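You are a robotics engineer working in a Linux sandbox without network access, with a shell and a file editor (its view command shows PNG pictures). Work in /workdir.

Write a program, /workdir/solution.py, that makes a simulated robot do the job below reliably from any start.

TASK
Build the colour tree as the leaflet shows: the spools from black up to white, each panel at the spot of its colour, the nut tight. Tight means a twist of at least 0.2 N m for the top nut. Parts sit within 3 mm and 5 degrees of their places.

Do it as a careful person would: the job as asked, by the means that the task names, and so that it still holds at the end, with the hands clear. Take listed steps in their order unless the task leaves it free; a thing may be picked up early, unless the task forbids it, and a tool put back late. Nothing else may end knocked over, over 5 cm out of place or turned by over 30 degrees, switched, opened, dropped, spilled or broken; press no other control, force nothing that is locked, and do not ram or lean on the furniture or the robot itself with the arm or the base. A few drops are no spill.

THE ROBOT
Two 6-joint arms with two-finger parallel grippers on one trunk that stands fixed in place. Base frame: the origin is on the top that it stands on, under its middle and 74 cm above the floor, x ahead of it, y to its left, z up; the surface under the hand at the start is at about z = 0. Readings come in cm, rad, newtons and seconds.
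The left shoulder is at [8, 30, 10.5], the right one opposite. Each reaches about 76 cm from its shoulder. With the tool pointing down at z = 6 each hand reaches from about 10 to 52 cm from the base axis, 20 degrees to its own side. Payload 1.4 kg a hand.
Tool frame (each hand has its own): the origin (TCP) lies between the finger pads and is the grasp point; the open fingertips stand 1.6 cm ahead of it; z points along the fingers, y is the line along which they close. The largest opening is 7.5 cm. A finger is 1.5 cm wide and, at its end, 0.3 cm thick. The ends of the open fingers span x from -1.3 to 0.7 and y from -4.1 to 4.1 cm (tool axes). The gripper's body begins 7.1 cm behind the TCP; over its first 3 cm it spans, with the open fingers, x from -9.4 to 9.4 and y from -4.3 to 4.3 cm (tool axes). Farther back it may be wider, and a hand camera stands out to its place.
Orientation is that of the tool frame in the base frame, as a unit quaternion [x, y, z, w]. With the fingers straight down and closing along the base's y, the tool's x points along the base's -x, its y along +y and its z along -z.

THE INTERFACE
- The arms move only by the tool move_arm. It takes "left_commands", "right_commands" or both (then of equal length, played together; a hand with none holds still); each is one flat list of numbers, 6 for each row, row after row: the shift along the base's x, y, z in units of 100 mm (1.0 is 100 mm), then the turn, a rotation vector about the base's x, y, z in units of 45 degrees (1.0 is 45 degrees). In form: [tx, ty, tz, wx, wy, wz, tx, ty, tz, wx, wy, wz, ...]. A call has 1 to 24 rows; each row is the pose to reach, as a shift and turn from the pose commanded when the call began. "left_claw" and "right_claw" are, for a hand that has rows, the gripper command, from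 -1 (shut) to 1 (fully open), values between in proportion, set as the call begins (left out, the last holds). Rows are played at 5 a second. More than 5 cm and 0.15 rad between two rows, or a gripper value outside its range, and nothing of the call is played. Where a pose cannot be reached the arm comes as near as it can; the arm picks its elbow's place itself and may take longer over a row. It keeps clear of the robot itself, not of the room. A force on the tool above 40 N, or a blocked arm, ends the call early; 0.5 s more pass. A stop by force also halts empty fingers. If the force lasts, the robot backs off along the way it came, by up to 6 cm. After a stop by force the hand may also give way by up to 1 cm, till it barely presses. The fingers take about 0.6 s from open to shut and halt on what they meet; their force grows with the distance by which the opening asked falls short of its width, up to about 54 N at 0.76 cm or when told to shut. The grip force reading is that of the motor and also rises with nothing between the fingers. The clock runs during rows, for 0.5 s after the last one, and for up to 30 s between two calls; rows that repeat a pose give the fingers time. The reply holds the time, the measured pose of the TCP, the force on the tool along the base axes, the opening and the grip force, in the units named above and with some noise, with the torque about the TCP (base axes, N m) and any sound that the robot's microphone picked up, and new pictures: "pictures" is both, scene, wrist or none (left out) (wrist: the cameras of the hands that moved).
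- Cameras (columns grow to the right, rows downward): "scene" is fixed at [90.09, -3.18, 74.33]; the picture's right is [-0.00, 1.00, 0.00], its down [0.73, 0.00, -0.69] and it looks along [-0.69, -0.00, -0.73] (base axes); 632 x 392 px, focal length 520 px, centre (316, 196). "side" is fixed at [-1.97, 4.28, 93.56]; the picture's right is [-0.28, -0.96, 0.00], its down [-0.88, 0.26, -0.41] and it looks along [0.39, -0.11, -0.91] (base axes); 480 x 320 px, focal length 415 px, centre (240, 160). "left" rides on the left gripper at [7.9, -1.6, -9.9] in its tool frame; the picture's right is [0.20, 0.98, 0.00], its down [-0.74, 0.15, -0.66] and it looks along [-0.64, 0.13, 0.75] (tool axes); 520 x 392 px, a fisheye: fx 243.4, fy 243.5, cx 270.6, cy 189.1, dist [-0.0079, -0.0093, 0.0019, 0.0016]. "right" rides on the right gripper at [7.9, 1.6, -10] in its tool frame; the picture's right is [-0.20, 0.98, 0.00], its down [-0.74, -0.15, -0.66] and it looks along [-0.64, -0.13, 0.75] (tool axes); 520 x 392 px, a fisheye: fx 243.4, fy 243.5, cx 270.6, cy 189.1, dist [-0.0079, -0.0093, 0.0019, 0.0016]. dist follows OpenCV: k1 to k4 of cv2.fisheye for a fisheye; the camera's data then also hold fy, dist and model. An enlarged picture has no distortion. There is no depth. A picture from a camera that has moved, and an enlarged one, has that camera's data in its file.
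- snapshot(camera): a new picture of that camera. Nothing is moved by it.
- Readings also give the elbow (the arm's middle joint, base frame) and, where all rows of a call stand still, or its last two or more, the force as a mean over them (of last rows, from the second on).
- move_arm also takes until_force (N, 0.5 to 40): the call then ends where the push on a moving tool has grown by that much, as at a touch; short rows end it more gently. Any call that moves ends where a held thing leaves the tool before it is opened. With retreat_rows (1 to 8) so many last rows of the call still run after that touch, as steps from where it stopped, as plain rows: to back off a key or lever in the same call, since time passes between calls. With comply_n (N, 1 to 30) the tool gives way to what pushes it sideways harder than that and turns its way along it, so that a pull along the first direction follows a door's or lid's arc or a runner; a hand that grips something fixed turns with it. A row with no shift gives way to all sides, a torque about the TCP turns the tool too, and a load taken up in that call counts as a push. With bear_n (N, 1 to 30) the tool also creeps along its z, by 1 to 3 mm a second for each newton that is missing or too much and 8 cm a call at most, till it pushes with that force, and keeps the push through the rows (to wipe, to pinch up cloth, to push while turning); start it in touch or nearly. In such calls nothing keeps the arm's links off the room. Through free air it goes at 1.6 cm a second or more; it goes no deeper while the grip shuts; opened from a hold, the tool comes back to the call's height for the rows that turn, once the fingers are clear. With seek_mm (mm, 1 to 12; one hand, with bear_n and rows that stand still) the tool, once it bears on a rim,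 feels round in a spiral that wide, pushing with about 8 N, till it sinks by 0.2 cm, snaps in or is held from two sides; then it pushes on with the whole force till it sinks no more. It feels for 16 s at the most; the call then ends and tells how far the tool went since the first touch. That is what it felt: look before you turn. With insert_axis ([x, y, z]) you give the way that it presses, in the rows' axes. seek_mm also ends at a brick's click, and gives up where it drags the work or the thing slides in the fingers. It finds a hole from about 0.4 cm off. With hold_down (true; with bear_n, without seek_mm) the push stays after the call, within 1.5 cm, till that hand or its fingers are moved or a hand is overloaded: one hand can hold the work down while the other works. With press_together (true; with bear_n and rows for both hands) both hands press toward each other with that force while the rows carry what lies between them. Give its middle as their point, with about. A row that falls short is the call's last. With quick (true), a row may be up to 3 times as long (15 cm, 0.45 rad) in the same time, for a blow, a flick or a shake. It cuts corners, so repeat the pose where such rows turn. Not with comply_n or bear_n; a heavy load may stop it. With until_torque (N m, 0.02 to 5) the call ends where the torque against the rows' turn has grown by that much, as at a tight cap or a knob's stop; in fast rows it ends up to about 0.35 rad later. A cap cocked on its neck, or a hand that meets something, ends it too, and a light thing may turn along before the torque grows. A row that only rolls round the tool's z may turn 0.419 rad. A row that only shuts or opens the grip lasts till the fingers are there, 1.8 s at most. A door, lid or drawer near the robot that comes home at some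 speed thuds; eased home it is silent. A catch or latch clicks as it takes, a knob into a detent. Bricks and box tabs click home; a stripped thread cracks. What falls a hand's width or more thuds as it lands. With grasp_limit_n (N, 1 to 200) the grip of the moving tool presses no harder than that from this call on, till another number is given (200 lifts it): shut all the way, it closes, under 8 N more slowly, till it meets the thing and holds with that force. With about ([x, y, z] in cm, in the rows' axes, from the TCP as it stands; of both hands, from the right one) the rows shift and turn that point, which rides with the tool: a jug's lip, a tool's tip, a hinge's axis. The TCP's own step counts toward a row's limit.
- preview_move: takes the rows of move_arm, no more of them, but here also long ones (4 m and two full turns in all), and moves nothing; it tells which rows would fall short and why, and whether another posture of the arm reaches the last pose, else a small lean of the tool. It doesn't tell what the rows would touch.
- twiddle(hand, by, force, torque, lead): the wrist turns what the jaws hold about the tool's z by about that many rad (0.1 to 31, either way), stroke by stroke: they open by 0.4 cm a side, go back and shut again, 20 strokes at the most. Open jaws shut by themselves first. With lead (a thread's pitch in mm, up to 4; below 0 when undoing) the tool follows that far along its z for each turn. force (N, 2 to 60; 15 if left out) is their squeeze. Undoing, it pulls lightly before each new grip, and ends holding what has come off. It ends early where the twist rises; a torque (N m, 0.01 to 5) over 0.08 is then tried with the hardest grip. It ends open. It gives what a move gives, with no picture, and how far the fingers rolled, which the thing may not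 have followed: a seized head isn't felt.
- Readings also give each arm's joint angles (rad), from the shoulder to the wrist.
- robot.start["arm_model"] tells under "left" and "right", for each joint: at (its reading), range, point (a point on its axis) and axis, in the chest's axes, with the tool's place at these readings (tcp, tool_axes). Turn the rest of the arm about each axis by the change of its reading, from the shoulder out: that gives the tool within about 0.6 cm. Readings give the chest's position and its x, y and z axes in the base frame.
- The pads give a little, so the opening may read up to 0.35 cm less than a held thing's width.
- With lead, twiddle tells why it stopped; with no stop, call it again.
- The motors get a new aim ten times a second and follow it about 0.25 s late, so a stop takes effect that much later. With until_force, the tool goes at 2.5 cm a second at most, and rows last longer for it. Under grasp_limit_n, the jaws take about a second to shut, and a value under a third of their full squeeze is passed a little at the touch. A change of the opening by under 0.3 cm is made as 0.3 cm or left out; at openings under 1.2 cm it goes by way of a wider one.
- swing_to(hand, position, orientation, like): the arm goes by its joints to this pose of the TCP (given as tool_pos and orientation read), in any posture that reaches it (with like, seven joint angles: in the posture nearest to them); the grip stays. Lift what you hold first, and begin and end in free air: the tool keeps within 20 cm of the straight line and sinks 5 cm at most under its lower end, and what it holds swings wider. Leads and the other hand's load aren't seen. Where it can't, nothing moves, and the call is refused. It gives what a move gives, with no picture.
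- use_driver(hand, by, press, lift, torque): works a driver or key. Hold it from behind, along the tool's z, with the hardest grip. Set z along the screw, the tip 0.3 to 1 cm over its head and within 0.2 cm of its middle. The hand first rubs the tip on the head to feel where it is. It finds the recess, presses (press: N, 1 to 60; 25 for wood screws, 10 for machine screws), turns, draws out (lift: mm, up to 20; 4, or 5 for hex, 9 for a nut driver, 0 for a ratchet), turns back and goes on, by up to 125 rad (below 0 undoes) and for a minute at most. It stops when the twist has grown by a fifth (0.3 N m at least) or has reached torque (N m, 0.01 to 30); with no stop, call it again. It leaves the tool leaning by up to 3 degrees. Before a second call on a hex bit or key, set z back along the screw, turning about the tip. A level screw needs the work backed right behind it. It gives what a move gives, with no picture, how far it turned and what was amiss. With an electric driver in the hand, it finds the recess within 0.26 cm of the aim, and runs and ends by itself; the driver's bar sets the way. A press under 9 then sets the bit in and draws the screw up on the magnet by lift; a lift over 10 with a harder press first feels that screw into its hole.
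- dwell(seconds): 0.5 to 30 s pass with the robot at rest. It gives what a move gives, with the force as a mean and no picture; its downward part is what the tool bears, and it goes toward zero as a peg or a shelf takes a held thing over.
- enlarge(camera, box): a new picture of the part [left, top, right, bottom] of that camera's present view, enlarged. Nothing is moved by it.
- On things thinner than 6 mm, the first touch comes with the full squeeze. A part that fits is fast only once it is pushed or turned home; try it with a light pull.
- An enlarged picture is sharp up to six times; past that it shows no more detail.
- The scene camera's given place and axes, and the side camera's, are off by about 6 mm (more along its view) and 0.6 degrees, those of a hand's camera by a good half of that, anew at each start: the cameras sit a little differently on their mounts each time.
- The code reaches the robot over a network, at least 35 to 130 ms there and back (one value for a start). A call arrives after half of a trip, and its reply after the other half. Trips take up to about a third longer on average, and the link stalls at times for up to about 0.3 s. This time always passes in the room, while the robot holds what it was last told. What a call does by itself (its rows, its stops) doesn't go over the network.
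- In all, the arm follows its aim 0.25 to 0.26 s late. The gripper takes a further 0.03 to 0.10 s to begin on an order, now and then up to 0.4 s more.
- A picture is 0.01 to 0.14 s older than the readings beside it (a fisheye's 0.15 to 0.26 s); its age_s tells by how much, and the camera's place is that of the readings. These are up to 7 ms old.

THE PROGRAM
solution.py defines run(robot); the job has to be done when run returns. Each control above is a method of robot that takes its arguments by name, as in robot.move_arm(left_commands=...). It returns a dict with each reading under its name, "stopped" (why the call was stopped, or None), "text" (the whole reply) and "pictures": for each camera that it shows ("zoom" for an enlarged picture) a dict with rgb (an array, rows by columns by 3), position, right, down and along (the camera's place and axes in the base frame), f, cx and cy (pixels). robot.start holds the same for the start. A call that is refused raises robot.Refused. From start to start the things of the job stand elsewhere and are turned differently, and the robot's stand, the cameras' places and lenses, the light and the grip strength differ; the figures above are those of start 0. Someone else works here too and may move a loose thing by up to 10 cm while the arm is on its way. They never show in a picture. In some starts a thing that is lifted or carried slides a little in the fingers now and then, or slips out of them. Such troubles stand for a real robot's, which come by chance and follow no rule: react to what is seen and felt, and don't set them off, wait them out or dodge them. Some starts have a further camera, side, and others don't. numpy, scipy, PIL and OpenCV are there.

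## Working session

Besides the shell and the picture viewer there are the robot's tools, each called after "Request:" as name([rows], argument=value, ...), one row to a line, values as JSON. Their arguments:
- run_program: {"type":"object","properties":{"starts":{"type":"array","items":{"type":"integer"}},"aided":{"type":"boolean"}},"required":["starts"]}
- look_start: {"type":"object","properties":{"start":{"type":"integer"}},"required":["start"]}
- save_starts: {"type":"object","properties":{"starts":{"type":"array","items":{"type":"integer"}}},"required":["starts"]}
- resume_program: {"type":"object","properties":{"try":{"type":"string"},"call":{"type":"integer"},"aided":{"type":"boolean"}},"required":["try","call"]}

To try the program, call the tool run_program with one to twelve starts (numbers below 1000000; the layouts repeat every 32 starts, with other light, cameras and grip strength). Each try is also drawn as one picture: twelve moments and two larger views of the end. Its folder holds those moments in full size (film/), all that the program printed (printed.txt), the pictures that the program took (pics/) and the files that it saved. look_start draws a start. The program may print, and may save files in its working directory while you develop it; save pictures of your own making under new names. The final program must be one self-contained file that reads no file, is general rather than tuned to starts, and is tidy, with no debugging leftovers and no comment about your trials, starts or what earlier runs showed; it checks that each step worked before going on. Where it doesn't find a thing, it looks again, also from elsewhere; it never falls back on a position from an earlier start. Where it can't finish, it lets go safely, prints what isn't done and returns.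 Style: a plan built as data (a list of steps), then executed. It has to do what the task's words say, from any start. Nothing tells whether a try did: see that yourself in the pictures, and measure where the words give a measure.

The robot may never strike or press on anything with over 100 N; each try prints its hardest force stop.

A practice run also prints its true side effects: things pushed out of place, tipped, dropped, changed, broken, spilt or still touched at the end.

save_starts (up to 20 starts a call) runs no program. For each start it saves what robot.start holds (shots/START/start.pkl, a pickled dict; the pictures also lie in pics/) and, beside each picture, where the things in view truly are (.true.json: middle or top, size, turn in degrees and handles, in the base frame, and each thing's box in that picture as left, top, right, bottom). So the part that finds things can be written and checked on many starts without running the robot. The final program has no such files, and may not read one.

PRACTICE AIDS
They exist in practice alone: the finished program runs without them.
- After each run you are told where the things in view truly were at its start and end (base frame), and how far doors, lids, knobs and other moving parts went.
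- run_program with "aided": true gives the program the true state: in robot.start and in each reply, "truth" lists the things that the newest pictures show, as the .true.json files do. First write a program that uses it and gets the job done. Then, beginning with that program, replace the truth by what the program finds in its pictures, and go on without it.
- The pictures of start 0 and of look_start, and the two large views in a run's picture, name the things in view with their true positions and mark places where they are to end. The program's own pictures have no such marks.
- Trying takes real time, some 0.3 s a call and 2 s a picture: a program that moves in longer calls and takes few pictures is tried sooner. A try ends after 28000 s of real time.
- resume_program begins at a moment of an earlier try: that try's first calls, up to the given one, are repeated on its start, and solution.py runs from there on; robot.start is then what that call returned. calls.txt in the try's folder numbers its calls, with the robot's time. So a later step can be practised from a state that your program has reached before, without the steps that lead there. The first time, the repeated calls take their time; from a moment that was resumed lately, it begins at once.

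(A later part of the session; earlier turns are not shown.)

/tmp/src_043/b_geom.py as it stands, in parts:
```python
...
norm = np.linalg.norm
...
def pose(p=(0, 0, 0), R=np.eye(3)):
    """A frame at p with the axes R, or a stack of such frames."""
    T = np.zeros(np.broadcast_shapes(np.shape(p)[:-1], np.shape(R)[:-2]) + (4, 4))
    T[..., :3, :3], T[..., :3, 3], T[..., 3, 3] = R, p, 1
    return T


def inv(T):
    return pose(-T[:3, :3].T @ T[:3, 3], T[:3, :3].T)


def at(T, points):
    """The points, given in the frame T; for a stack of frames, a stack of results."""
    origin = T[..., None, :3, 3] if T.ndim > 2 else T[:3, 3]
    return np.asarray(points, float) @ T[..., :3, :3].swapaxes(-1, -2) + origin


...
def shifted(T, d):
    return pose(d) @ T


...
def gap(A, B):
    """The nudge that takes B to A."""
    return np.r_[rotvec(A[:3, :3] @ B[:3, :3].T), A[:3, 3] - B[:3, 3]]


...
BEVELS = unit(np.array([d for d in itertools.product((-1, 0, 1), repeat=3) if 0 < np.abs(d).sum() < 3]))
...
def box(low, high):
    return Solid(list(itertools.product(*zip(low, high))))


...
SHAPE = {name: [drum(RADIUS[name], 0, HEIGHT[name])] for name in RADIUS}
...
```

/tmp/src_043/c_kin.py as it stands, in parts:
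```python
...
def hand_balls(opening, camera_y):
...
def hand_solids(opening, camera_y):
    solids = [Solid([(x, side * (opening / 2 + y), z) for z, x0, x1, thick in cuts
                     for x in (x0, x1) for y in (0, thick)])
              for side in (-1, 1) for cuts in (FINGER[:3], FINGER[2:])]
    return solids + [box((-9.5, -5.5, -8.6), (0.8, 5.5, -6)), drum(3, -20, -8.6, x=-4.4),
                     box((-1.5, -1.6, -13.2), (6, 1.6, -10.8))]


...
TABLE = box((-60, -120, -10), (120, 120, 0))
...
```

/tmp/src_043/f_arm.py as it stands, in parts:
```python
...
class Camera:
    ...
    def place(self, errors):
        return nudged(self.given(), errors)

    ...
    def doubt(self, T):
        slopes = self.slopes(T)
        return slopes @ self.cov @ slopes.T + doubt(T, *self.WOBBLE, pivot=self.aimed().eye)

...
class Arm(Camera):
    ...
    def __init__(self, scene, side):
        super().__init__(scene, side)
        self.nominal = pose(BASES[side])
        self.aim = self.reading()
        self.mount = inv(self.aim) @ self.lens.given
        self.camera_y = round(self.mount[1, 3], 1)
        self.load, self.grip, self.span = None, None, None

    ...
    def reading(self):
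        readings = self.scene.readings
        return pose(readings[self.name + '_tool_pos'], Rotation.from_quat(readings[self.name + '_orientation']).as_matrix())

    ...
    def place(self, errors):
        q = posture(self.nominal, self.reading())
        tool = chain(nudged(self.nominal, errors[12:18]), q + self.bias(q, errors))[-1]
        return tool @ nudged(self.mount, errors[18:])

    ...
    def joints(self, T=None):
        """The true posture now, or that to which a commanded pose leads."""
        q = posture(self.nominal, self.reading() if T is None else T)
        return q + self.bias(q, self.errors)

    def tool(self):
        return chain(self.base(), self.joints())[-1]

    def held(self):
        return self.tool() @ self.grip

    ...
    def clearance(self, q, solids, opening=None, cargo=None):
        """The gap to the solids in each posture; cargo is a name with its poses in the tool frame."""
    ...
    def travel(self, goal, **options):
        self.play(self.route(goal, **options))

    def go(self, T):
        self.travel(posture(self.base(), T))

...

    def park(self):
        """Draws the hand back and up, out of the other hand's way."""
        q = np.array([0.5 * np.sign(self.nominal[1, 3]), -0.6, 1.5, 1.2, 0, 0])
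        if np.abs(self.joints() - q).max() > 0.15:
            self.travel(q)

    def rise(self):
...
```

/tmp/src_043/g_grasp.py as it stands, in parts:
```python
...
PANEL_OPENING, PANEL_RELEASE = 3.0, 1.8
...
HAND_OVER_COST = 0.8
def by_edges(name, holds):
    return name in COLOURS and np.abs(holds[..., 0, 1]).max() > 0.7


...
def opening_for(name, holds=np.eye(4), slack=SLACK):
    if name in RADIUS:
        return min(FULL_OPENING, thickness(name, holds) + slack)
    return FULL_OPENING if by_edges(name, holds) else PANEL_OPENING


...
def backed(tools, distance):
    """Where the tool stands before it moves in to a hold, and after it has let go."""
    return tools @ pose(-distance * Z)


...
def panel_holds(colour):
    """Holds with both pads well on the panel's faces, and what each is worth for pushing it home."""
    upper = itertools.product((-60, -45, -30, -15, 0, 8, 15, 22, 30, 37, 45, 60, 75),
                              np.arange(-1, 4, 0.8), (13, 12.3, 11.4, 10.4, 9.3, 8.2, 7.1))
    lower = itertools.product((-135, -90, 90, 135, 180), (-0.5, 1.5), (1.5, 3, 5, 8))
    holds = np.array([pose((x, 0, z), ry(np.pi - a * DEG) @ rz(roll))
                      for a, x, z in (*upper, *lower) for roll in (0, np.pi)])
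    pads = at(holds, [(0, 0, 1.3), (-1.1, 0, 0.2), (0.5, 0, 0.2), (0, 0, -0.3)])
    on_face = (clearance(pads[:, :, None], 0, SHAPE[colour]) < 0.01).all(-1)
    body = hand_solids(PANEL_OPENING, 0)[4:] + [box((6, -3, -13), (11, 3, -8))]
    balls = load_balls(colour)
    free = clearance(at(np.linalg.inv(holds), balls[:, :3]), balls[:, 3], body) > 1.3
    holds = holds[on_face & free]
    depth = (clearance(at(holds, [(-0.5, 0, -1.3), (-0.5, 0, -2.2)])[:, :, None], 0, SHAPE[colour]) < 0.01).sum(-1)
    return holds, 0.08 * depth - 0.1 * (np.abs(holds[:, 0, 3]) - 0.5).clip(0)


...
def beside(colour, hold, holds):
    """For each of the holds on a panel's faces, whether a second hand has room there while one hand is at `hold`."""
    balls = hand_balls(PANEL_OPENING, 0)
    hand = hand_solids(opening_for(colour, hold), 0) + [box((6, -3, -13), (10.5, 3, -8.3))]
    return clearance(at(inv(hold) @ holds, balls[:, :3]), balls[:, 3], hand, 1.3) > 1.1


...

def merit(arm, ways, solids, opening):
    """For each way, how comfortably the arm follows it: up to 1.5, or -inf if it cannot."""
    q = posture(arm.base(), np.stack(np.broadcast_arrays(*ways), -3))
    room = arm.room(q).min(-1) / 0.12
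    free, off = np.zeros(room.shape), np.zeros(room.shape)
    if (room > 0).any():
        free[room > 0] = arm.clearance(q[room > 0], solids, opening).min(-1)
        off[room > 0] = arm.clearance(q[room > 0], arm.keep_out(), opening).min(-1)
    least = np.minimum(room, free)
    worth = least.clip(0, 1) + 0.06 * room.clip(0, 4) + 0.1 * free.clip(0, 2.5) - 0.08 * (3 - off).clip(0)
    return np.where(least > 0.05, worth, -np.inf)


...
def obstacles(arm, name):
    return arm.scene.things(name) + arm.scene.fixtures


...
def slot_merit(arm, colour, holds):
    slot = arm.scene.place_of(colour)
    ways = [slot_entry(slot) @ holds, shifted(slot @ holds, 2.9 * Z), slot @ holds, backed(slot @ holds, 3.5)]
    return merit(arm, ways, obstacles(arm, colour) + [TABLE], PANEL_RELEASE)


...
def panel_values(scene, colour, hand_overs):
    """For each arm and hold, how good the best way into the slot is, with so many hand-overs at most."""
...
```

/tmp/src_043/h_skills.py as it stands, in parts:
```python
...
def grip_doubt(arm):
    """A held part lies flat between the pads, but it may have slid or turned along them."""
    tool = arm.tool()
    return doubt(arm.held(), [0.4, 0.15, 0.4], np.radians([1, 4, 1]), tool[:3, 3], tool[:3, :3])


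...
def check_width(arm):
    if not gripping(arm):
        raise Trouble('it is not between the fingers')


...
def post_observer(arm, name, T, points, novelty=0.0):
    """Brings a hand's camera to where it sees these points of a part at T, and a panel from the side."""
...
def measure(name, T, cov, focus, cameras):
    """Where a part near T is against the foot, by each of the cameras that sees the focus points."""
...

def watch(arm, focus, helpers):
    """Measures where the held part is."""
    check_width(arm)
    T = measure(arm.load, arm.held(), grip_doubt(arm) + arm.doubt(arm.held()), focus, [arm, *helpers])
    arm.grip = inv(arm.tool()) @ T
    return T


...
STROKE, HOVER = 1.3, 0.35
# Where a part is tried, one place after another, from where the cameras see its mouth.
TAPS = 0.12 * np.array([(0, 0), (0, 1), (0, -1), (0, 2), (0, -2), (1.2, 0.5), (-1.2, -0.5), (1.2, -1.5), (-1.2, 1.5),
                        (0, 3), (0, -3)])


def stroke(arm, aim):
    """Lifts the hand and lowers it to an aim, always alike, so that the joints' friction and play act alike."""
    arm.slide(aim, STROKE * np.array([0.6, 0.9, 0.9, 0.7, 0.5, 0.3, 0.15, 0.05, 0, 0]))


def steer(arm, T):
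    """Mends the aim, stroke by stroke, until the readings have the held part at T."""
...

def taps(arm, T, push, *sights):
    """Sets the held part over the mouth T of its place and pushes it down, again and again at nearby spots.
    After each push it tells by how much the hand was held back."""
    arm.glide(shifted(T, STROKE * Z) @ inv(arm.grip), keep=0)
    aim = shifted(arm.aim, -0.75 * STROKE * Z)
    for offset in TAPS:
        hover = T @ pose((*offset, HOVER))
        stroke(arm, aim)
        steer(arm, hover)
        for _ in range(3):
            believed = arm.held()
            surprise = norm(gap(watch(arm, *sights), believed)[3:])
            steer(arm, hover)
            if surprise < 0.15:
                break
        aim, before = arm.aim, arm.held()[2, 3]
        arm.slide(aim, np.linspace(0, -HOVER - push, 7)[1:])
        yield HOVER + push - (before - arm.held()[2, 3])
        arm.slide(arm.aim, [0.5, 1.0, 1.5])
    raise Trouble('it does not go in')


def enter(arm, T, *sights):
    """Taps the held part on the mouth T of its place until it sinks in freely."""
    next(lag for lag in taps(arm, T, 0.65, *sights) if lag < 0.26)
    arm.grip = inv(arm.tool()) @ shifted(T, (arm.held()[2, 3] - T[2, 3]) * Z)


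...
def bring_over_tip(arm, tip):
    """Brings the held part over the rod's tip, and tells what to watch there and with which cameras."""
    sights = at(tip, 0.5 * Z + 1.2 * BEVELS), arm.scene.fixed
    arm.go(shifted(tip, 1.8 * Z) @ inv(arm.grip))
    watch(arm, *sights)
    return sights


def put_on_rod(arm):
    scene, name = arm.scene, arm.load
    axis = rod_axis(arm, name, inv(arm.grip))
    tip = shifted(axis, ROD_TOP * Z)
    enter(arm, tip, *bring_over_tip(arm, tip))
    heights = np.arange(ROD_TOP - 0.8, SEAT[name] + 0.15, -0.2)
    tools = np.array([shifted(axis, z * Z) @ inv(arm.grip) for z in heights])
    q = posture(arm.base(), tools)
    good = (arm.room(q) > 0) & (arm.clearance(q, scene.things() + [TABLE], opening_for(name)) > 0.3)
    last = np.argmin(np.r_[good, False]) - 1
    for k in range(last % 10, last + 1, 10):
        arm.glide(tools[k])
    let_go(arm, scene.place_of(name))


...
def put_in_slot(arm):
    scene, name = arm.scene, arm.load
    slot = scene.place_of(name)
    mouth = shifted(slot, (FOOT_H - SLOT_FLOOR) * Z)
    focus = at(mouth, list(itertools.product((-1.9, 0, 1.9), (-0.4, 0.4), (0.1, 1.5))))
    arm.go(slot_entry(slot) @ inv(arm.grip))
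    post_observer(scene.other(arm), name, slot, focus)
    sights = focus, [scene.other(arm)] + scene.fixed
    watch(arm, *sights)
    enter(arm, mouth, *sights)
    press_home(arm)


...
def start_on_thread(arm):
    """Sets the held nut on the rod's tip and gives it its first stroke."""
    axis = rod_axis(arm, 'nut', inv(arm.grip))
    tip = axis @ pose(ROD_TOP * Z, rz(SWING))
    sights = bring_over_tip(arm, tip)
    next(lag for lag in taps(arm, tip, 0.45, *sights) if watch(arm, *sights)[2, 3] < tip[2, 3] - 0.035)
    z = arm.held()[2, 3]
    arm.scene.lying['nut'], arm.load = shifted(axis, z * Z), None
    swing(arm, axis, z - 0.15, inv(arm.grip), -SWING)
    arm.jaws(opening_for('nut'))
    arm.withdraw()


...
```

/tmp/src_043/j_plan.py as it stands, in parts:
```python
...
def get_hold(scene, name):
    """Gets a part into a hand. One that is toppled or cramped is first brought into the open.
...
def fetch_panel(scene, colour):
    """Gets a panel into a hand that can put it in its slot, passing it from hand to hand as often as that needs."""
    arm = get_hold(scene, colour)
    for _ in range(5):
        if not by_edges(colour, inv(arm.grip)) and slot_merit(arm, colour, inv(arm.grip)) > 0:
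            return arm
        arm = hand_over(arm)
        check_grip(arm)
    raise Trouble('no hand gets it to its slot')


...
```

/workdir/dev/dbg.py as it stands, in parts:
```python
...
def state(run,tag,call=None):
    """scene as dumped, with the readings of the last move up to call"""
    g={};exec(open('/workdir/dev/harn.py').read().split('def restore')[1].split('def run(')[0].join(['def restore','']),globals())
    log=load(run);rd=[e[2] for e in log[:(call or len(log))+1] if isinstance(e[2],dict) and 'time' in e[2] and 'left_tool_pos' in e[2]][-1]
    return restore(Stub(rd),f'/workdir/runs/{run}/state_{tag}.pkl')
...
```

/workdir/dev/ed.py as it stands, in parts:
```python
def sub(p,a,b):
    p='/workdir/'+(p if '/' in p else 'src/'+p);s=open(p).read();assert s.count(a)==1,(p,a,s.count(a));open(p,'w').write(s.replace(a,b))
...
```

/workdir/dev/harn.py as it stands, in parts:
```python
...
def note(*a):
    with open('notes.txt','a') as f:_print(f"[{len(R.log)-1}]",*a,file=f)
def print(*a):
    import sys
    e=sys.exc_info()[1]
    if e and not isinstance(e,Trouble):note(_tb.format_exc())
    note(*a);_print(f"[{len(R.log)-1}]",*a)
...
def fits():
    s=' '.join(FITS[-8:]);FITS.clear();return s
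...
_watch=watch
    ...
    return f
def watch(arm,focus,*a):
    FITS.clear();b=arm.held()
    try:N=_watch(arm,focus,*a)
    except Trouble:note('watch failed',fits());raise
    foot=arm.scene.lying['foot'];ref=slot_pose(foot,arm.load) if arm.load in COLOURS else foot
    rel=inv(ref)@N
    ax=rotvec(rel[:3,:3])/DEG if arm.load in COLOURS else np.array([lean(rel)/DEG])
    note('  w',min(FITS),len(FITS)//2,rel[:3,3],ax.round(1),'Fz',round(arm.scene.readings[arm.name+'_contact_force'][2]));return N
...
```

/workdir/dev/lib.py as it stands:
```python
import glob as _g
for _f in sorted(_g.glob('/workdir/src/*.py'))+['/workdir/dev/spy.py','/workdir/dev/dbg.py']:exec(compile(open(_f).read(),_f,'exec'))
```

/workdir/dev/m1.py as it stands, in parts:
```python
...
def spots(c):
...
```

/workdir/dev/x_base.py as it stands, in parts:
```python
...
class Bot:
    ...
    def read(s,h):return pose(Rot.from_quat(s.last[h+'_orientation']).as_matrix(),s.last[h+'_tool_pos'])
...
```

```bash
cd /workdir && for s in 23 19; do echo == $s; grep -n -i "reach\|short" runs/043_start$s/calls.txt | cut -c1-400 | head; sed -n 300,304p runs/043_start$s/calls.txt | cut -c1-250; done; cat dev/pc.py; cat dev/spy.py
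```

```text
== 23
300 385.9 s enlarge
301 386.1 s enlarge
302 390.4 s move_arm
303 390.4 s snapshot
304 390.5 s enlarge
== 19
300 393.5 s enlarge
301 393.6 s enlarge
302 393.7 s enlarge
303 396.5 s move_arm
304 399.2 s move_arm
# pc.py RUN a b : picture files of the calls a..b
import sys,os
def table(run):
    calls=[l.split() for l in open(f'/workdir/runs/{run}/calls.txt')]
    pics=sorted((int(f.split('_')[0]),f) for f in os.listdir(f'/workdir/runs/{run}/pics') if f.endswith('png') and not f.startswith('000'))
    shots=[c for c in calls if c[3] in('snapshot','enlarge')]
    assert len(shots)==len(pics),(len(shots),len(pics))
    return {int(c[0]):(float(c[1]),f'/workdir/runs/{run}/pics/'+f) for c,(_,f) in zip(shots,pics)}
if __name__=='__main__':
    t=table(sys.argv[1]);print(' '.join(f for k,(_,f) in t.items() if int(sys.argv[2])<=k<=int(sys.argv[3])))


# ---- dev only: logs every call for replay
import pickle as _pk, traceback as _tb, time as _time
class Stream:
    def __init__(s,p):s.p=p;s.f=None;s.n=0
    def append(s,e):
        s.f=s.f or open(s.p,'wb');_pk.dump(e,s.f);s.f.flush();s.n+=1
    def __len__(s):return s.n
class Spy:
    def __init__(s,robot):
        s._r=robot;s.start=robot.start;s.Refused=robot.Refused;s.log=Stream('log.pkl');s.log.append(('start',{},robot.start));s.truth={}
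        s._see(robot.start)
    def _see(s,r):
        for t in r.get('truth',[]) or []:s.truth[t['name']]=t
    def __getattr__(s,name):
        f=getattr(s._r,name)
        def g(**k):
            try:r=f(**k)
            except s.Refused as e:
                s.log.append((name,k,'REFUSED '+str(e)));raise
            s._see(r)
            slim={a:b for a,b in r.items() if a!='text' or name!='move_arm' or r.get('stopped') or 'sound' in b or 'seek_mm' in k}
            if r.get('pictures'):slim['pictures']={c:dict(p,rgb=cv2.imencode('.png',np.ascontiguousarray(p['rgb']),[cv2.IMWRITE_PNG_COMPRESSION,1])[1]) for c,p in r['pictures'].items()}
            s.log.append((name,dict(k),slim));return r
        return g
    def save(s):pass
LONG={'foot':'colour tree foot','disc':'top disc','nut':'top nut',**{c:c+' colour panel' for c in COLOURS},**{c:c+' spool' for c in SPOOLS}}
def true_pose(t,name):
    R=rz(t['yaw']*DEG);c=np.array(t['centre'],float)
    if name in COLOURS:return pose(c-R@[2,0,6.75],R)
    return pose([c[0],c[1],t['foot_top_z'][0]],R)
np.set_printoptions(precision=2,suppress=True,linewidth=170)
```

```bash
cd /workdir && python - <<'E'
for s in (23,19):
    c=[l.split() for l in open(f'runs/043_start{s}/calls.txt')]
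    t=''.join({'move_arm':'m','snapshot':'S','enlarge':'e','preview_move':'p'}.get(x[3],'?') for x in c)
    for i in range(0,len(t),150):print(s,i,t[i:i+150])
E
```

```text
23 0 mmmmSeeemSemSemmSemmSemmSemmSemmSemSemSeeeeeeeeSeeeeeeeemSemSemSemSemmSemSemSemSempmmmSemmmmmmmmmSemSeeemmmSeeemmmmmmmSeeeepmmSemmmmSemSeeemmmmSeeemmm
23 150 mmmmmmmmSeempmmSemmmmSemmSeeeeeeeeemmmmmSeeeeeemmmmmmmmmSeeeepmmSemmmmmmSemSeeeeeemmmmmmSeeemmmmmmmmmmSeeeepmppppppppmmmSemmmmmmmmmmmmSemeemSemmmmmSee
23 300 emSemmSemmSemmSemmSemmSemmSemSemSeeeeeeeeSeeeeeeeemSemSemSemSemmSemSemSemSempmmSemmmmmmSemmSeeeeeemmmmSeeeeeemmmmmmmmmSeeeeeemmpmmSemeeSemmmmmSeeeSeme
23 450 eSemmmeeSemmmmmmmmeeSemmeeSemmmeeSemmmmmmmmmeeSemmmSeeeSeeeeeemmmmSeeeSeeeeeemmmmmmmmSeeeSeeeeeemmmmSeeeSeeeeeemmmSeeeSeeeeeemmmmmmSeeeeeemmSeeSeeeeee
23 600 mpmmSemeSemmmmmmeeSemeeSemmeeSemmmmmmmmeeSemmmmSeeeSeeeeeemmmmSeeeSeeeeeemSeeeSeeeeeemmmmSeeeeeemmmmSeeeeeemmSeeSeeeeeempmmmSemeeSemmmmmmeeeSemmmmSeee
23 750 SeeeeeeeeemmmmmSeeeSeeeeeeeeemmmSeeeSeeeeeeeeemmmmmSeeeeeemmSeeeeeempmmmSemeSemmmmmmSeSemmmmSeeeSeeeeeemmmmmSeeeSeeeeeemmmmSeeeSeeeeeemmmmmmmmSeeeemmm
23 900 mSeeeemmmmSeeeemmSeeSeempmmmSemeSemmmmmmSeeSemmmSeeeSeeeeeemmmmmSeeeSeeemmmmmmmmSeemmmSeeSeeeeeempmmSemeeSemmmmmmmSeeeSemmeeSemmeeSemmmmmmmmeeSemeSemm
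23 1050 eSemmmmmmmmeeSemmmSeeeSeeeeeemmmmSeeeSeeeeeemmmmmmmSeeeemmmSeeSeeeeeempmmmSemmmmSemSeeeeeemmmmmSeeeeeemmmmmmmSeeeeeempmmmSemmmmmSemSeeemmmSeeemSeeemmm
23 1200 SeeemmmmmmSeeeeeemmmmmmmmmmmmmmmmmSeemmmmmmmmmmmmmmmmSeemmmmmmmmmmmmmmmmSeemmmmmmmmmmmmmmmmSeemmmmmmmmmmmmmmmmSeemmmmmmmmmmmmSeemmmmSeemmSeeeeeeSeeeee
23 1350 emmmSeeeeeeSeeeeSeeeeeemmSeeeeeem
19 0 mmmmSeeemSemmSemmmSemmSemmSemmSemmSemmSemSeeeeeeeeSeeeeeeeemSemSemSemSemmSemSemSemSempmmmSemmmmmSemSeeeeeemmmmmSeeemmmmmmmmmmmmSeeeeeepmmmSemmmmSemmSe
19 150 eeeeemmmmmmSeeemmSeeemmmmmmmmmSeeeeeepmmSemmmmmSemSeeemmmSeeemmmmmmmmmSeeeeeepmmSemmmmmSemSeeeeeemmmmmSeeeeeemmmmmmmmmSeeeepmmSemmmmmmSemSeeeeeemmmmSe
19 300 eemmmmmmmSeeeeeempmmmSemmeSemmmmmSemeSemmeSemmmmmmmmeeSemmmSeeeSeeeeeemmmmSeeeSeeeeeemmmmmSeeeeeemmmmSeeeeeemmmmSeeeeeemmSeeSeeeeeemmpmmmSemeeSemmmmme
19 450 eeSemmmmSeeSeeemmmmSeeeSeeemSeeeSeeemmmmmmmSeeeSeeemmmmmmmmmmSeeeSeeemmSeeeSeeemmmmmmmmmmSeeeSeeemmmmmmmSeeeSeeemmSeeeSeeemmmSeeeSeeemmmmmmSeeeSeeemmS
19 600 eeeSeeemmmmmmmmSeemmSeempmmSemeSemmmmmSeSemeeSemmmeeSemmmmmmeeSemmeeSemmeeSemmmmmmmeeSemeeSemmmeeSemmmmmmmmeeSemmmmSeeeSeeeeeemmmSeeeSeeeeeemSeeeSeeee
19 750 eemmmmmmmSeemmSeempmmSemeeSemmmmmmSeeSemmmmSeeeSeeeeeemmmmmmSeeeSeeeeeemmmmmSeeeemmSeeeemmpmmmSemmeeSemmmmmeeeSemeeSemmmeSemmmmmmmmeeSemmSeeeSeeeeeemm
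19 900 mmSeeeSeeeeeemmmmSeeeemmSeeSeeeempmmSemeSemmmmmSeSemeSemmeSemmmmmmmmeeSemmSeeeSeeeeeeeeemmmSeeeSeeeeeeeeemmmmmmSeeeeeemmSeeSeeeeeemmpmmmSemmmmmmmmSeee
19 1050 mSemmSemmSemmSemmSemSemmSemmSemSeeeeeeeeSeeeeeeeemSemSemSemSemmSemSemSemSempmmSemmmmmSemmSeeeeeeeeemmmSeeeeeeeeemmmmmmSeeeeeepmmmSemmmmmmmSemmSeeeeeem
19 1200 mmSeeeeeemmSeeemmmmmmSeeeemmmmmmmmmmmmmmmmmSeeeemmmmmmmmmmmmmmmmSeeeemmmmmmmmmmmmmmmmSeeeemmmmmmmmmmmmmmmmSeeeemmmmmmmmmmmmmmmmSeeeemmmmmmmmmmmmSeemmm
19 1350 mSeemmmmSeeeemmmSeeeeSeeeeeeSeeeeeemmSeeeeeemSeeeeeem
```

```bash
cd /workdir && export OMP_NUM_THREADS=1 OPENBLAS_NUM_THREADS=1 && cat dev/ed.py && python - <<'E'
exec(open('dev/ed.py').read())
g='src/g_grasp.py';h='src/h_skills.py';j='src/j_plan.py';f='src/f_arm.py'
sub(g,'''    upper = itertools.product((-60, -45, -30, -15, 0, 8, 15, 22, 30, 37, 45, 60, 75),
                              np.arange(-1, 4, 0.8), (13, 12.3, 11.4, 10.4, 9.3, 8.2, 7.1))
''','''    upper = itertools.product((-60, -45, -30, -15, -7, 0, 8, 15, 22, 30, 37, 44, 50, 56, 63, 75),
                              np.arange(-1, 5, 0.8), (13, 12.7, 12.2, 11.4, 10.4, 9.4, 8.7, 8.2, 7.1))
''')
sub(g,'''    free = clearance(at(np.linalg.inv(holds), balls[:, :3]), balls[:, 3], body) > 1.3
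    holds = holds[on_face & free]
    depth = (clearance(at(holds, [(-0.5, 0, -1.3), (-0.5, 0, -2.2)])[:, :, None], 0, SHAPE[colour]) < 0.01).sum(-1)
    return holds, 0.08 * depth - 0.1 * (np.abs(holds[:, 0, 3]) - 0.5).clip(0)
''','''    free = clearance(at(np.linalg.inv(holds), balls[:, :3]), balls[:, 3], body)
    depth = (clearance(at(holds, [(-0.5, 0, -1.3), (-0.5, 0, -2.2)])[:, :, None], 0, SHAPE[colour]) < 0.01).sum(-1)
    worth = 0.08 * depth - 0.1 * (np.abs(holds[:, 0, 3]) - 0.5).clip(0) - 0.25 * (1.3 - free).clip(0)
    return holds[on_face & (free > 0.7)], worth[on_face & (free > 0.7)]
''')
sub(g,'''def merit(arm, ways, solids, opening):
    """For each way, how comfortably the arm follows it: up to 1.5, or -inf if it cannot."""
''','''def merit(arm, ways, solids, opening, graze=0.0):
    """For each way, how comfortably the arm follows it: up to 1.5, or -inf if it cannot.
    The hand's outline, which is drawn generously, may graze the solids by so much."""
''')
sub(g,'''    least = np.minimum(room, free)
''','''    least = np.minimum(room, np.interp(free, (-graze, 0.5, 1), (0, 0.5, 1)))
''')
sub(g,'''slot @ holds, backed(slot @ holds, 3.5)]
    return merit(arm, ways, obstacles(arm, colour) + [TABLE], PANEL_RELEASE)
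''','''slot @ holds, backed(slot @ holds, 2.5)]
    return merit(arm, ways, obstacles(arm, colour) + [TABLE], PANEL_RELEASE, graze=0.4)
''')
sub(j,'''    arm = get_hold(scene, colour)
    for _ in range(5):
        if not by_edges(colour, inv(arm.grip)) and slot_merit(arm, colour, inv(arm.grip)) > 0:
''','''    arm = get_hold(scene, colour)
    enough = min(0.3, panel_values(scene, colour, 0).max() - HAND_OVER_COST)
    for _ in range(5):
        if not by_edges(colour, inv(arm.grip)) and slot_merit(arm, colour, inv(arm.grip)) > enough:
''')
sub(f,'''    def park(self):
        """Draws the hand back and up, out of the other hand's way."""
        q = np.array([0.5 * np.sign(self.nominal[1, 3]), -0.6, 1.5, 1.2, 0, 0])
        if np.abs(self.joints() - q).max() > 0.15:
            self.travel(q)
''','''    def parked(self):
        return np.abs(self.joints() - self.rest).max() < 0.15

    def park(self):
        """Draws the hand back and up, out of the other hand's way."""
        if not self.parked():
            self.travel(self.rest)
''')
sub(f,'''        self.aim = self.reading()
        self.mount =''','''        self.rest = np.array([0.5 * np.sign(self.nominal[1, 3]), -0.6, 1.5, 1.2, 0, 0])
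        self.aim = self.reading()
        self.mount =''')
sub(h,'''def watch(arm, focus, helpers):
    """Measures where the held part is."""
    check_width(arm)
    T = measure(arm.load, arm.held(), grip_doubt(arm) + arm.doubt(arm.held()), focus, [arm, *helpers])
    arm.grip = inv(arm.tool()) @ T
    return T
''','''def watch(arm, focus, anew=False):
    """Measures where the held part is. If that fails, or if asked, the other hand looks on from a new place."""
    name, other = arm.load, arm.scene.other(arm)
    check_width(arm)
    if anew:
        post_observer(other, name, arm.held(), focus, novelty=0.02)
    cameras = [arm] + [other] * (not other.parked()) + arm.scene.fixed
    try:
        T = measure(name, arm.held(), grip_doubt(arm) + arm.doubt(arm.held()), focus, cameras)
    except Trouble:
        if anew:
            raise
        return watch(arm, focus, anew=True)
    arm.grip = inv(arm.tool()) @ T
    return T
''')
sub(h,'''# Where a part is tried, one place after another, from where the cameras see its mouth.
TAPS = 0.12 * np.array([(0, 0), (0, 1), (0, -1), (0, 2), (0, -2), (1.2, 0.5), (-1.2, -0.5), (1.2, -1.5), (-1.2, 1.5),
                        (0, 3), (0, -3)])
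''','''# Where a part is tried, one place after another, from where the cameras see its mouth.
TAPS = [side * np.array(way) for way in ((0, 0.12), (0, 0.24), (0.15, 0.06), (0.15, -0.18), (0, 0.36)) for side in (0, 1, -1)]
''')
sub(h,'''def taps(arm, T, push, *sights):
    """Sets the held part over the mouth T of its place and pushes it down, again and again at nearby spots.
    After each push it tells by how much the hand was held back."""''','''def taps(arm, T, push, focus):
    """Sets the held part over the mouth T of its place and pushes it down, again and again at nearby spots,
    with a new view after every third. After each push it tells by how much the hand was held back."""''')
sub(h,'''    for offset in TAPS:
        hover = T @ pose((*offset, HOVER))
        stroke(arm, aim)
        steer(arm, hover)
        for _ in range(3):
            believed = arm.held()
            surprise = norm(gap(watch(arm, *sights), believed)[3:])
''','''    for count, offset in enumerate(TAPS):
        hover = T @ pose((*offset, HOVER))
        stroke(arm, aim)
        steer(arm, hover)
        for anew in (count > 0 and count % 3 == 0, False, False):
            believed = arm.held()
            surprise = norm(gap(watch(arm, focus, anew), believed)[3:])
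''')
sub(h,'''def enter(arm, T, *sights):''','''def enter(arm, T, focus):''')
sub(h,'''taps(arm, T, 0.65, *sights)''','''taps(arm, T, 0.65, focus)''')
sub(h,'''    """Brings the held part over the rod's tip, and tells what to watch there and with which cameras."""
    sights = at(tip, 0.5 * Z + 1.2 * BEVELS), arm.scene.fixed
    arm.go(shifted(tip, 1.8 * Z) @ inv(arm.grip))
    watch(arm, *sights)
    return sights
''','''    """Brings the held part over the rod's tip, and tells which points to watch there."""
    focus = at(tip, 0.5 * Z + 1.2 * BEVELS)
    arm.go(shifted(tip, 1.8 * Z) @ inv(arm.grip))
    watch(arm, focus)
    return focus
''')
sub(h,'''    enter(arm, tip, *bring_over_tip(arm, tip))
''','''    enter(arm, tip, bring_over_tip(arm, tip))
    scene.other(arm).park()
''')
sub(h,'''    sights = focus, [scene.other(arm)] + scene.fixed
    watch(arm, *sights)
    enter(arm, mouth, *sights)
''','''    watch(arm, focus)
    enter(arm, mouth, focus)
''')
sub(h,'''    sights = bring_over_tip(arm, tip)
    next(lag for lag in taps(arm, tip, 0.45, *sights) if watch(arm, *sights)[2, 3] < tip[2, 3] - 0.035)
''','''    focus = bring_over_tip(arm, tip)
    next(lag for lag in taps(arm, tip, 0.45, focus) if watch(arm, focus)[2, 3] < tip[2, 3] - 0.035)
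    arm.scene.other(arm).park()
''')
E
diff -u /tmp/src_043/h_skills.py src/h_skills.py | head -150; grep -n "sights\|helpers" src/*.py
```

```text
def sub(p,a,b):
    p='/workdir/'+(p if '/' in p else 'src/'+p);s=open(p).read();assert s.count(a)==1,(p,a,s.count(a));open(p,'w').write(s.replace(a,b))
def app(p,b):
    open('/workdir/src/'+p,'a').write(b)
--- /tmp/src_043/h_skills.py	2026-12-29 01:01:23.620451805 +0000
+++ src/h_skills.py	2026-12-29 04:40:29.252930067 +0000
@@ -81,10 +81,19 @@
     return found.T
 
 
-def watch(arm, focus, helpers):
-    """Measures where the held part is."""
+def watch(arm, focus, anew=False):
+    """Measures where the held part is. If that fails, or if asked, the other hand looks on from a new place."""
+    name, other = arm.load, arm.scene.other(arm)
     check_width(arm)
-    T = measure(arm.load, arm.held(), grip_doubt(arm) + arm.doubt(arm.held()), focus, [arm, *helpers])
+    if anew:
+        post_observer(other, name, arm.held(), focus, novelty=0.02)
+    cameras = [arm] + [other] * (not other.parked()) + arm.scene.fixed
+    try:
+        T = measure(name, arm.held(), grip_doubt(arm) + arm.doubt(arm.held()), focus, cameras)
+    except Trouble:
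+        if anew:
+            raise
+        return watch(arm, focus, anew=True)
     arm.grip = inv(arm.tool()) @ T
     return T
 
@@ -183,8 +192,7 @@
 
 STROKE, HOVER = 1.3, 0.35
 # Where a part is tried, one place after another, from where the cameras see its mouth.
-TAPS = 0.12 * np.array([(0, 0), (0, 1), (0, -1), (0, 2), (0, -2), (1.2, 0.5), (-1.2, -0.5), (1.2, -1.5), (-1.2, 1.5),
-                        (0, 3), (0, -3)])
+TAPS = [side * np.array(way) for way in ((0, 0.12), (0, 0.24), (0.15, 0.06), (0.15, -0.18), (0, 0.36)) for side in (0, 1, -1)]
 
 
 def stroke(arm, aim):
@@ -203,18 +211,18 @@
         stroke(arm, shifted(aim, miss[3:] * (0.7 if count else 0.9)))
 
 
-def taps(arm, T, push, *sights):
-    """Sets the held part over the mouth T of its place and pushes it down, again and again at nearby spots.
-    After each push it tells by how much the hand was held back."""
+def taps(arm, T, push, focus):
+    """Sets the held part over the mouth T of its place and pushes it down, again and again at nearby spots,
+    with a new view after every third. After each push it tells by how much the hand was held back."""
     arm.glide(shifted(T, STROKE * Z) @ inv(arm.grip), keep=0)
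     aim = shifted(arm.aim, -0.75 * STROKE * Z)
-    for offset in TAPS:
+    for count, offset in enumerate(TAPS):
         hover = T @ pose((*offset, HOVER))
         stroke(arm, aim)
         steer(arm, hover)
-        for _ in range(3):
+        for anew in (count > 0 and count % 3 == 0, False, False):
             believed = arm.held()
-            surprise = norm(gap(watch(arm, *sights), believed)[3:])
+            surprise = norm(gap(watch(arm, focus, anew), believed)[3:])
             steer(arm, hover)
             if surprise < 0.15:
                 break
@@ -225,9 +233,9 @@
     raise Trouble('it does not go in')
 
 
-def enter(arm, T, *sights):
+def enter(arm, T, focus):
     """Taps the held part on the mouth T of its place until it sinks in freely."""
-    next(lag for lag in taps(arm, T, 0.65, *sights) if lag < 0.26)
+    next(lag for lag in taps(arm, T, 0.65, focus) if lag < 0.26)
     arm.grip = inv(arm.tool()) @ shifted(T, (arm.held()[2, 3] - T[2, 3]) * Z)
 
 
@@ -273,18 +281,19 @@
 
 
 def bring_over_tip(arm, tip):
-    """Brings the held part over the rod's tip, and tells what to watch there and with which cameras."""
-    sights = at(tip, 0.5 * Z + 1.2 * BEVELS), arm.scene.fixed
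+    """Brings the held part over the rod's tip, and tells which points to watch there."""
+    focus = at(tip, 0.5 * Z + 1.2 * BEVELS)
     arm.go(shifted(tip, 1.8 * Z) @ inv(arm.grip))
-    watch(arm, *sights)
-    return sights
+    watch(arm, focus)
+    return focus
 
 
 def put_on_rod(arm):
     scene, name = arm.scene, arm.load
     axis = rod_axis(arm, name, inv(arm.grip))
     tip = shifted(axis, ROD_TOP * Z)
-    enter(arm, tip, *bring_over_tip(arm, tip))
+    enter(arm, tip, bring_over_tip(arm, tip))
+    scene.other(arm).park()
     heights = np.arange(ROD_TOP - 0.8, SEAT[name] + 0.15, -0.2)
     tools = np.array([shifted(axis, z * Z) @ inv(arm.grip) for z in heights])
     q = posture(arm.base(), tools)
@@ -329,9 +338,8 @@
     focus = at(mouth, list(itertools.product((-1.9, 0, 1.9), (-0.4, 0.4), (0.1, 1.5))))
     arm.go(slot_entry(slot) @ inv(arm.grip))
     post_observer(scene.other(arm), name, slot, focus)
-    sights = focus, [scene.other(arm)] + scene.fixed
-    watch(arm, *sights)
-    enter(arm, mouth, *sights)
+    watch(arm, focus)
+    enter(arm, mouth, focus)
     press_home(arm)
 
 
@@ -431,8 +439,9 @@
     """Sets the held nut on the rod's tip and gives it its first stroke."""
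     axis = rod_axis(arm, 'nut', inv(arm.grip))
     tip = axis @ pose(ROD_TOP * Z, rz(SWING))
-    sights = bring_over_tip(arm, tip)
-    next(lag for lag in taps(arm, tip, 0.45, *sights) if watch(arm, *sights)[2, 3] < tip[2, 3] - 0.035)
+    focus = bring_over_tip(arm, tip)
+    next(lag for lag in taps(arm, tip, 0.45, focus) if watch(arm, focus)[2, 3] < tip[2, 3] - 0.035)
+    arm.scene.other(arm).park()
     z = arm.held()[2, 3]
     arm.scene.lying['nut'], arm.load = shifted(axis, z * Z), None
     swing(arm, axis, z - 0.15, inv(arm.grip), -SWING)
```

```bash
cd /workdir && export OMP_NUM_THREADS=1 OPENBLAS_NUM_THREADS=1 && python - <<'E'
exec(open('dev/ed.py').read())
sub('dev/harn.py','def watch(arm,focus,*a):','def watch(arm,focus,*a,**k):')
sub('dev/harn.py','try:N=_watch(arm,focus,*a)','try:N=_watch(arm,focus,*a,**k)')
sub('dev/harn.py',"note('watch failed',fits());raise","note('watch failed',fits());raise")
E
(python dev/dry.py 26 25 24 19 0 1 2 3 4 5 6 7 8 9 10 11 > /tmp/dryA.txt 2>&1 &) ; (python dev/dry.py 12 13 14 15 16 49 18 20 21 22 23 27 28 29 30 31 > /tmp/dryB.txt 2>&1 &); sleep 400; cat /tmp/dryA.txt /tmp/dryB.txt
```

```text
26 bla 16 dar 17 mid 16 lig 15 whi 15 yel 52 ora 30 red 28 pur 46 blu 26 gre 41 dis 14 nut 50 red 0 ora 3 yel 2 gre 2 blu 3 pur 0 cle 1 rows 3402 cpu 322
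25 bla 17 dar 18 mid 16 lig 17 whi 16 yel 18 ora 20 red 49 pur 30 blu 29 gre 29 dis 14 nut 50 red 2 ora 1 yel 3 gre 0 blu 0 pur 2 cle 1 rows 2901 cpu 26
24 bla 17 dar 16 mid 16 lig 15 whi 15 yel 29 ora 42 red 20 pur 20 blu 20 gre 40 dis 15 nut 49 red 0 ora 1 yel 0 gre 0 blu 2 pur 2 cle 1 rows 2831 cpu 21
12 bla 18 dar 20 mid 17 lig 15 whi 14 yel 56 ora 21 red 31 pur 43 blu 19 gre 40 dis 15 nut 50 red 0 ora 3 yel 2 gre 2 blu 3 pur 0 cle 1 rows 3245 cpu 290
13 bla 18 dar 17 mid 16 lig 15 whi 14 yel 30 ora 42 red 42 pur 21 blu 19 gre 32 dis 17 nut 50 red 0 ora 2 yel 0 gre 0 blu 4 pur 3 cle 1 rows 3077 cpu 24
14 bla 18 dar 19 mid 18 lig 15 whi 16 yel 21 ora 20 red 19 pur 22 blu 29 gre 29 dis 15 nut 49 red 2 ora 3 yel 0 gre 2 blu 0 pur 0 cle 2 rows 2536 cpu 54
15 bla 17 dar 19 mid 16 lig 16 whi 14 yel 30 ora 45 red 22 pur 22 blu 20 gre 22 dis 16 nut 48 red 0 ora 1 yel 0 gre 0 blu 3 pur 3 cle 1 rows 2783 cpu 26
```

```bash
cd /workdir && export OMP_NUM_THREADS=1 OPENBLAS_NUM_THREADS=1 && cat > /tmp/t1.py <<'E'
__name__='x'
exec(open('/workdir/dev/m14.py').read())
def beside2(colour, hold, holds):
    balls, room = hand_balls(PANEL_OPENING, 0), np.ones(len(holds), bool)
    hand = hand_solids(opening_for(colour, hold), 0) + [box((6, -3, -13), (10.5, 3, -8.3))]
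    for some in (balls[::9], balls):
        if room.any():room[room] = clearance(at(inv(hold) @ holds[room], some[:, :3]), some[:, 3], hand, 1.3) > 1.1
    return room
H=panel_holds('red')[0];print(len(H),len(hand_balls(3.,0)))
for f in beside,beside2:
    t=time.process_time();r=np.array([f('red',h,H) for h in H[::20]]);print(time.process_time()-t,r.mean())
E
python /tmp/t1.py; cat /tmp/dryA.txt /tmp/dryB.txt
```

```text
871 126
1.5589202059999998 0.10763490241102182
0.29467598799999983 0.10763490241102182
26 bla 16 dar 17 mid 16 lig 15 whi 15 yel 52 ora 30 red 28 pur 46 blu 26 gre 41 dis 14 nut 50 red 0 ora 3 yel 2 gre 2 blu 3 pur 0 cle 1 rows 3402 cpu 322
25 bla 17 dar 18 mid 16 lig 17 whi 16 yel 18 ora 20 red 49 pur 30 blu 29 gre 29 dis 14 nut 50 red 2 ora 1 yel 3 gre 0 blu 0 pur 2 cle 1 rows 2901 cpu 26
24 bla 17 dar 16 mid 16 lig 15 whi 15 yel 29 ora 42 red 20 pur 20 blu 20 gre 40 dis 15 nut 49 red 0 ora 1 yel 0 gre 0 blu 2 pur 2 cle 1 rows 2831 cpu 21
19 bla 18 dar 17 mid 17 lig 15 whi 14 yel 29 ora 22 red 49 pur 22 blu 30 gre 29 dis 28 nut 50 red 2 ora 2 yel 0 gre 0 blu 3 pur 0 cle 2 rows 3023 cpu 32
12 bla 18 dar 20 mid 17 lig 15 whi 14 yel 56 ora 21 red 31 pur 43 blu 19 gre 40 dis 15 nut 50 red 0 ora 3 yel 2 gre 2 blu 3 pur 0 cle 1 rows 3245 cpu 290
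13 bla 18 dar 17 mid 16 lig 15 whi 14 yel 30 ora 42 red 42 pur 21 blu 19 gre 32 dis 17 nut 50 red 0 ora 2 yel 0 gre 0 blu 4 pur 3 cle 1 rows 3077 cpu 24
14 bla 18 dar 19 mid 18 lig 15 whi 16 yel 21 ora 20 red 19 pur 22 blu 29 gre 29 dis 15 nut 49 red 2 ora 3 yel 0 gre 2 blu 0 pur 0 cle 2 rows 2536 cpu 54
15 bla 17 dar 19 mid 16 lig 16 whi 14 yel 30 ora 45 red 22 pur 22 blu 20 gre 22 dis 16 nut 48 red 0 ora 1 yel 0 gre 0 blu 3 pur 3 cle 1 rows 2783 cpu 26
```

```bash
cd /workdir && export OMP_NUM_THREADS=1 OPENBLAS_NUM_THREADS=1 && pkill -f dev/dry.py; python - <<'E'
exec(open('dev/ed.py').read())
sub('src/g_grasp.py','''    balls = hand_balls(PANEL_OPENING, 0)
    hand = hand_solids(opening_for(colour, hold), 0) + [box((6, -3, -13), (10.5, 3, -8.3))]
    return clearance(at(inv(hold) @ holds, balls[:, :3]), balls[:, 3], hand, 1.3) > 1.1
''','''    hand = hand_solids(opening_for(colour, hold), 0) + [box((6, -3, -13), (10.5, 3, -8.3))]
    room = np.ones(len(holds), bool)
    for balls in (hand_balls(PANEL_OPENING, 0)[::9], hand_balls(PANEL_OPENING, 0)):
        if room.any():
            room[room] = clearance(at(inv(hold) @ holds[room], balls[:, :3]), balls[:, 3], hand, 1.3) > 1.1
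    return room
''')
E
(python dev/dry.py 26 25 24 19 0 1 2 3 4 5 6 7 8 9 10 11 > /tmp/dryA.txt 2>&1 &) ; (python dev/dry.py 12 13 14 15 16 49 18 20 21 22 23 27 28 29 30 31 > /tmp/dryB.txt 2>&1 &); sleep 560; cat /tmp/dryA.txt /tmp/dryB.txt
```

```text
26 bla 16 dar 17 mid 16 lig 15 whi 15 yel 52 ora 30 red 28 pur 46 blu 26 gre 41 dis 14 nut 50 red 0 ora 3 yel 2 gre 2 blu 3 pur 0 cle 1 rows 3402 cpu 72
25 bla 17 dar 18 mid 16 lig 17 whi 16 yel 18 ora 20 red 49 pur 30 blu 29 gre 29 dis 14 nut 50 red 2 ora 1 yel 3 gre 0 blu 0 pur 2 cle 1 rows 2901 cpu 24
24 bla 17 dar 16 mid 16 lig 15 whi 15 yel 29 ora 42 red 20 pur 20 blu 20 gre 40 dis 15 nut 49 red 0 ora 1 yel 0 gre 0 blu 2 pur 2 cle 1 rows 2831 cpu 21
19 bla 18 dar 17 mid 17 lig 15 whi 14 yel 29 ora 22 red 49 pur 22 blu 30 gre 29 dis 28 nut 50 red 2 ora 2 yel 0 gre 0 blu 3 pur 0 cle 2 rows 3023 cpu 31
0 bla 19 dar 17 mid 16 lig 17 whi 15 yel 41 ora 28 red 28 pur 44 blu 50 gre 21 dis 14 nut 50 red 3 ora 4 yel 2 gre 2 blu 2 pur 0 cle 1 rows 3378 cpu 31
1 bla 17 dar 16 mid 17 lig 15 whi 16 yel 19 ora 21 red 31 pur 29 blu 42 gre 31 dis 14 nut 51 red 3 ora 1 yel 2 gre 0 blu 0 pur 3 cle 1 rows 2842 cpu 28
2 bla 18 dar 19 mid 17 lig 15 whi 14 yel 28 ora 41 red 51 pur 21 blu 20 gre 22 dis 15 nut 50 red 0 ora 2 yel 0 gre 0 blu 2 pur 2 cle 1 rows 2905 cpu 25
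3 bla 17 dar 19 mid 18 lig 17 whi 15 yel 21 ora 22 red 41 pur 30 blu 30 gre 23 dis 16 nut 50 red 2 ora 1 yel 2 gre 0 blu 1 pur 0 cle 1 rows 2937 cpu 28
4 bla 18 dar 17 mid 16 lig 16 whi 14 yel 23 ora 21 red 28 pur 41 blu 18 gre 23 dis 14 nut 48 red 3 ora 0 yel 1 gre 2 blu 0 pur 0 cle 1 rows 2695 cpu 25
5 bla 18 dar 17 mid 17 lig 15 whi 14 yel 29 ora 44 red 30 pur 23 blu 21 gre 41 dis 16 nut 48 red 2 ora 0 yel 2 gre 0 blu 0 pur 2 cle 1 rows 3001 cpu 28
6 bla 17 dar 18 mid 16 lig 15 whi 16 yel 20 ora 21 red 22 pur 42 blu 30 gre 20 dis 16 nut 50 red 2 ora 3 yel 0 gre 0 blu 2 pur 0 cle 1 rows 2692 cpu 28
7 bla 17 dar 16 mid 16 lig 15 whi 14 yel 28 ora 42 red 20 pur 21 blu 24 gre 31 dis 15 nut 60 red 1 ora 0 yel 0 gre 2 blu 0 pur 2 cle 2 rows 2840 cpu 34
8 bla 20 dar 21 mid 17 lig 15 whi 15 ora 50 red 45 pur 51 blu 33 gre 40 yel 41 dis 15 nut 51 red 2 ora 3 yel 0 gre 0 blu 2 pur 1 cle 1 rows 3760 cpu 31
9 bla 17 dar 16 mid 16 lig 15 whi 15 yel 29 ora 40 red 20 pur 19 blu 19 gre 37 dis 14 nut 49 red 2 ora 0 yel 0 gre 2 blu 2 pur 2 cle 1 rows 2712 cpu 26
10 bla 18 dar 17 mid 17 lig 17 whi 15 yel 28 ora 41 red 19 pur 19 blu 29 gre 31 dis 16 nut 50 red 2 ora 0 yel 0 gre 2 blu 0 pur 1 cle 1 rows 2830 cpu 24
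11 bla 17 dar 17 mid 16 lig 16 whi 14 yel 18 ora 20 red 39 pur 29 blu 44 gre 22 dis 15 nut 51 red 3 ora 1 yel 2 gre 0 blu 0 pur 3 cle 1 rows 2870 cpu 28
12 bla 18 dar 20 mid 17 lig 15 whi 14 yel 56 ora 21 red 31 pur 43 blu 19 gre 40 dis 15 nut 50 red 0 ora 3 yel 2 gre 2 blu 3 pur 0 cle 1 rows 3245 cpu 64
13 bla 18 dar 17 mid 16 lig 15 whi 14 yel 30 ora 42 red 42 pur 21 blu 19 gre 32 dis 17 nut 50 red 0 ora 2 yel 0 gre 0 blu 4 pur 3 cle 1 rows 3077 cpu 25
14 bla 18 dar 19 mid 18 lig 15 whi 16 yel 21 ora 20 red 19 pur 22 blu 29 gre 29 dis 15 nut 49 red 2 ora 3 yel 0 gre 2 blu 0 pur 0 cle 2 rows 2536 cpu 29
15 bla 17 dar 19 mid 16 lig 16 whi 14 yel 30 ora 45 red 22 pur 22 blu 20 gre 22 dis 16 nut 48 red 0 ora 1 yel 0 gre 0 blu 3 pur 3 cle 1 rows 2783 cpu 25
16 bla 18 dar 17 mid 16 lig 15 whi 17 yel 41 ora 29 red 30 pur 41 blu 20 gre 20 dis 14 nut 50 red 2 ora 0 yel 3 gre 1 blu 2 pur 0 cle 1 rows 2884 cpu 24
49 bla 18 dar 19 mid 18 lig 15 whi 14 yel 29 ora 42 red 22 pur 21 blu 20 gre 29 dis 14 nut 49 red 0 ora 2 yel 0 gre 0 blu 2 pur 2 cle 1 rows 2742 cpu 23
18 bla 16 dar 19 mid 18 lig 15 whi 14 yel 22 ora 55 red 20 pur 30 blu 29 gre 22 dis 16 nut 49 red 2 ora 2 yel 0 gre 0 blu 0 pur 1 cle 1 rows 2847 cpu 29
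20 bla 18 dar 21 mid 17 lig 17 whi 16 yel 19 ora 40 red 20 pur 20 blu 21 gre 40 dis 15 nut 51 red 2 ora 0 yel 2 gre 0 blu 0 pur 2 cle 1 rows 2812 cpu 26
21 bla 20 dar 18 mid 16 lig 15 whi 14 yel 18 ora 20 red 39 pur 20 blu 31 gre 19 dis 16 nut 50 red 0 ora 1 yel 2 gre 0 blu 1 pur 2 cle 1 rows 2628 cpu 32
22 bla 18 dar 19 mid 18 lig 15 whi 14 yel 20 ora 21 red 40 pur 28 blu 30 gre 22 dis 14 nut 48 red 1 ora 1 yel 2 gre 0 blu 0 pur 3 cle 1 rows 2712 cpu 26
23 bla 18 dar 19 mid 18 lig 15 whi 15 yel 39 ora 29 red 21 pur 40 blu 20 gre 39 dis 15 nut 50 red 2 ora 0 yel 3 gre 2 blu 2 pur 3 cle 1 rows 3021 cpu 26
27 bla 17 dar 18 mid 17 lig 17 whi 15 yel 47 ora 21 red 31 pur 40 blu 39 gre 20 dis 14 nut 51 red 3 ora 0 yel 1 gre 2 blu 0 pur 0 cle 1 rows 3142 cpu 29
28 bla 18 dar 19 mid 18 lig 15 whi 15 yel 39 ora 33 red 21 pur 20 blu 20 gre 44 dis 15 nut 48 red 2 ora 0 yel 3 gre 2 blu 2 pur 2 cle 1 rows 2972 cpu 27
29 bla 18 dar 18 mid 17 lig 17 whi 14 yel 20 ora 18 red 21 pur 20 blu 27 gre 19 dis 14 nut 48 red 1 ora 3 yel 0 gre 0 blu 2 pur 0 cle 1 rows 2337 cpu 25
30 bla 20 dar 19 mid 17 lig 15 whi 16 yel 19 ora 31 red 31 pur 31 blu 19 gre 24 dis 15 nut 48 red 3 ora 3 yel 1 gre 1 blu 0 pur 3 cle 1 rows 2760 cpu 23
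31 bla 17 dar 16 mid 16 lig 15 whi 15 yel 52 ora 23 red 32 pur 42 blu 23 gre 44 dis 14 nut 50 red 0 ora 3 yel 2 gre 2 blu 0 pur 2 cle 1 rows 3313 cpu 30
```

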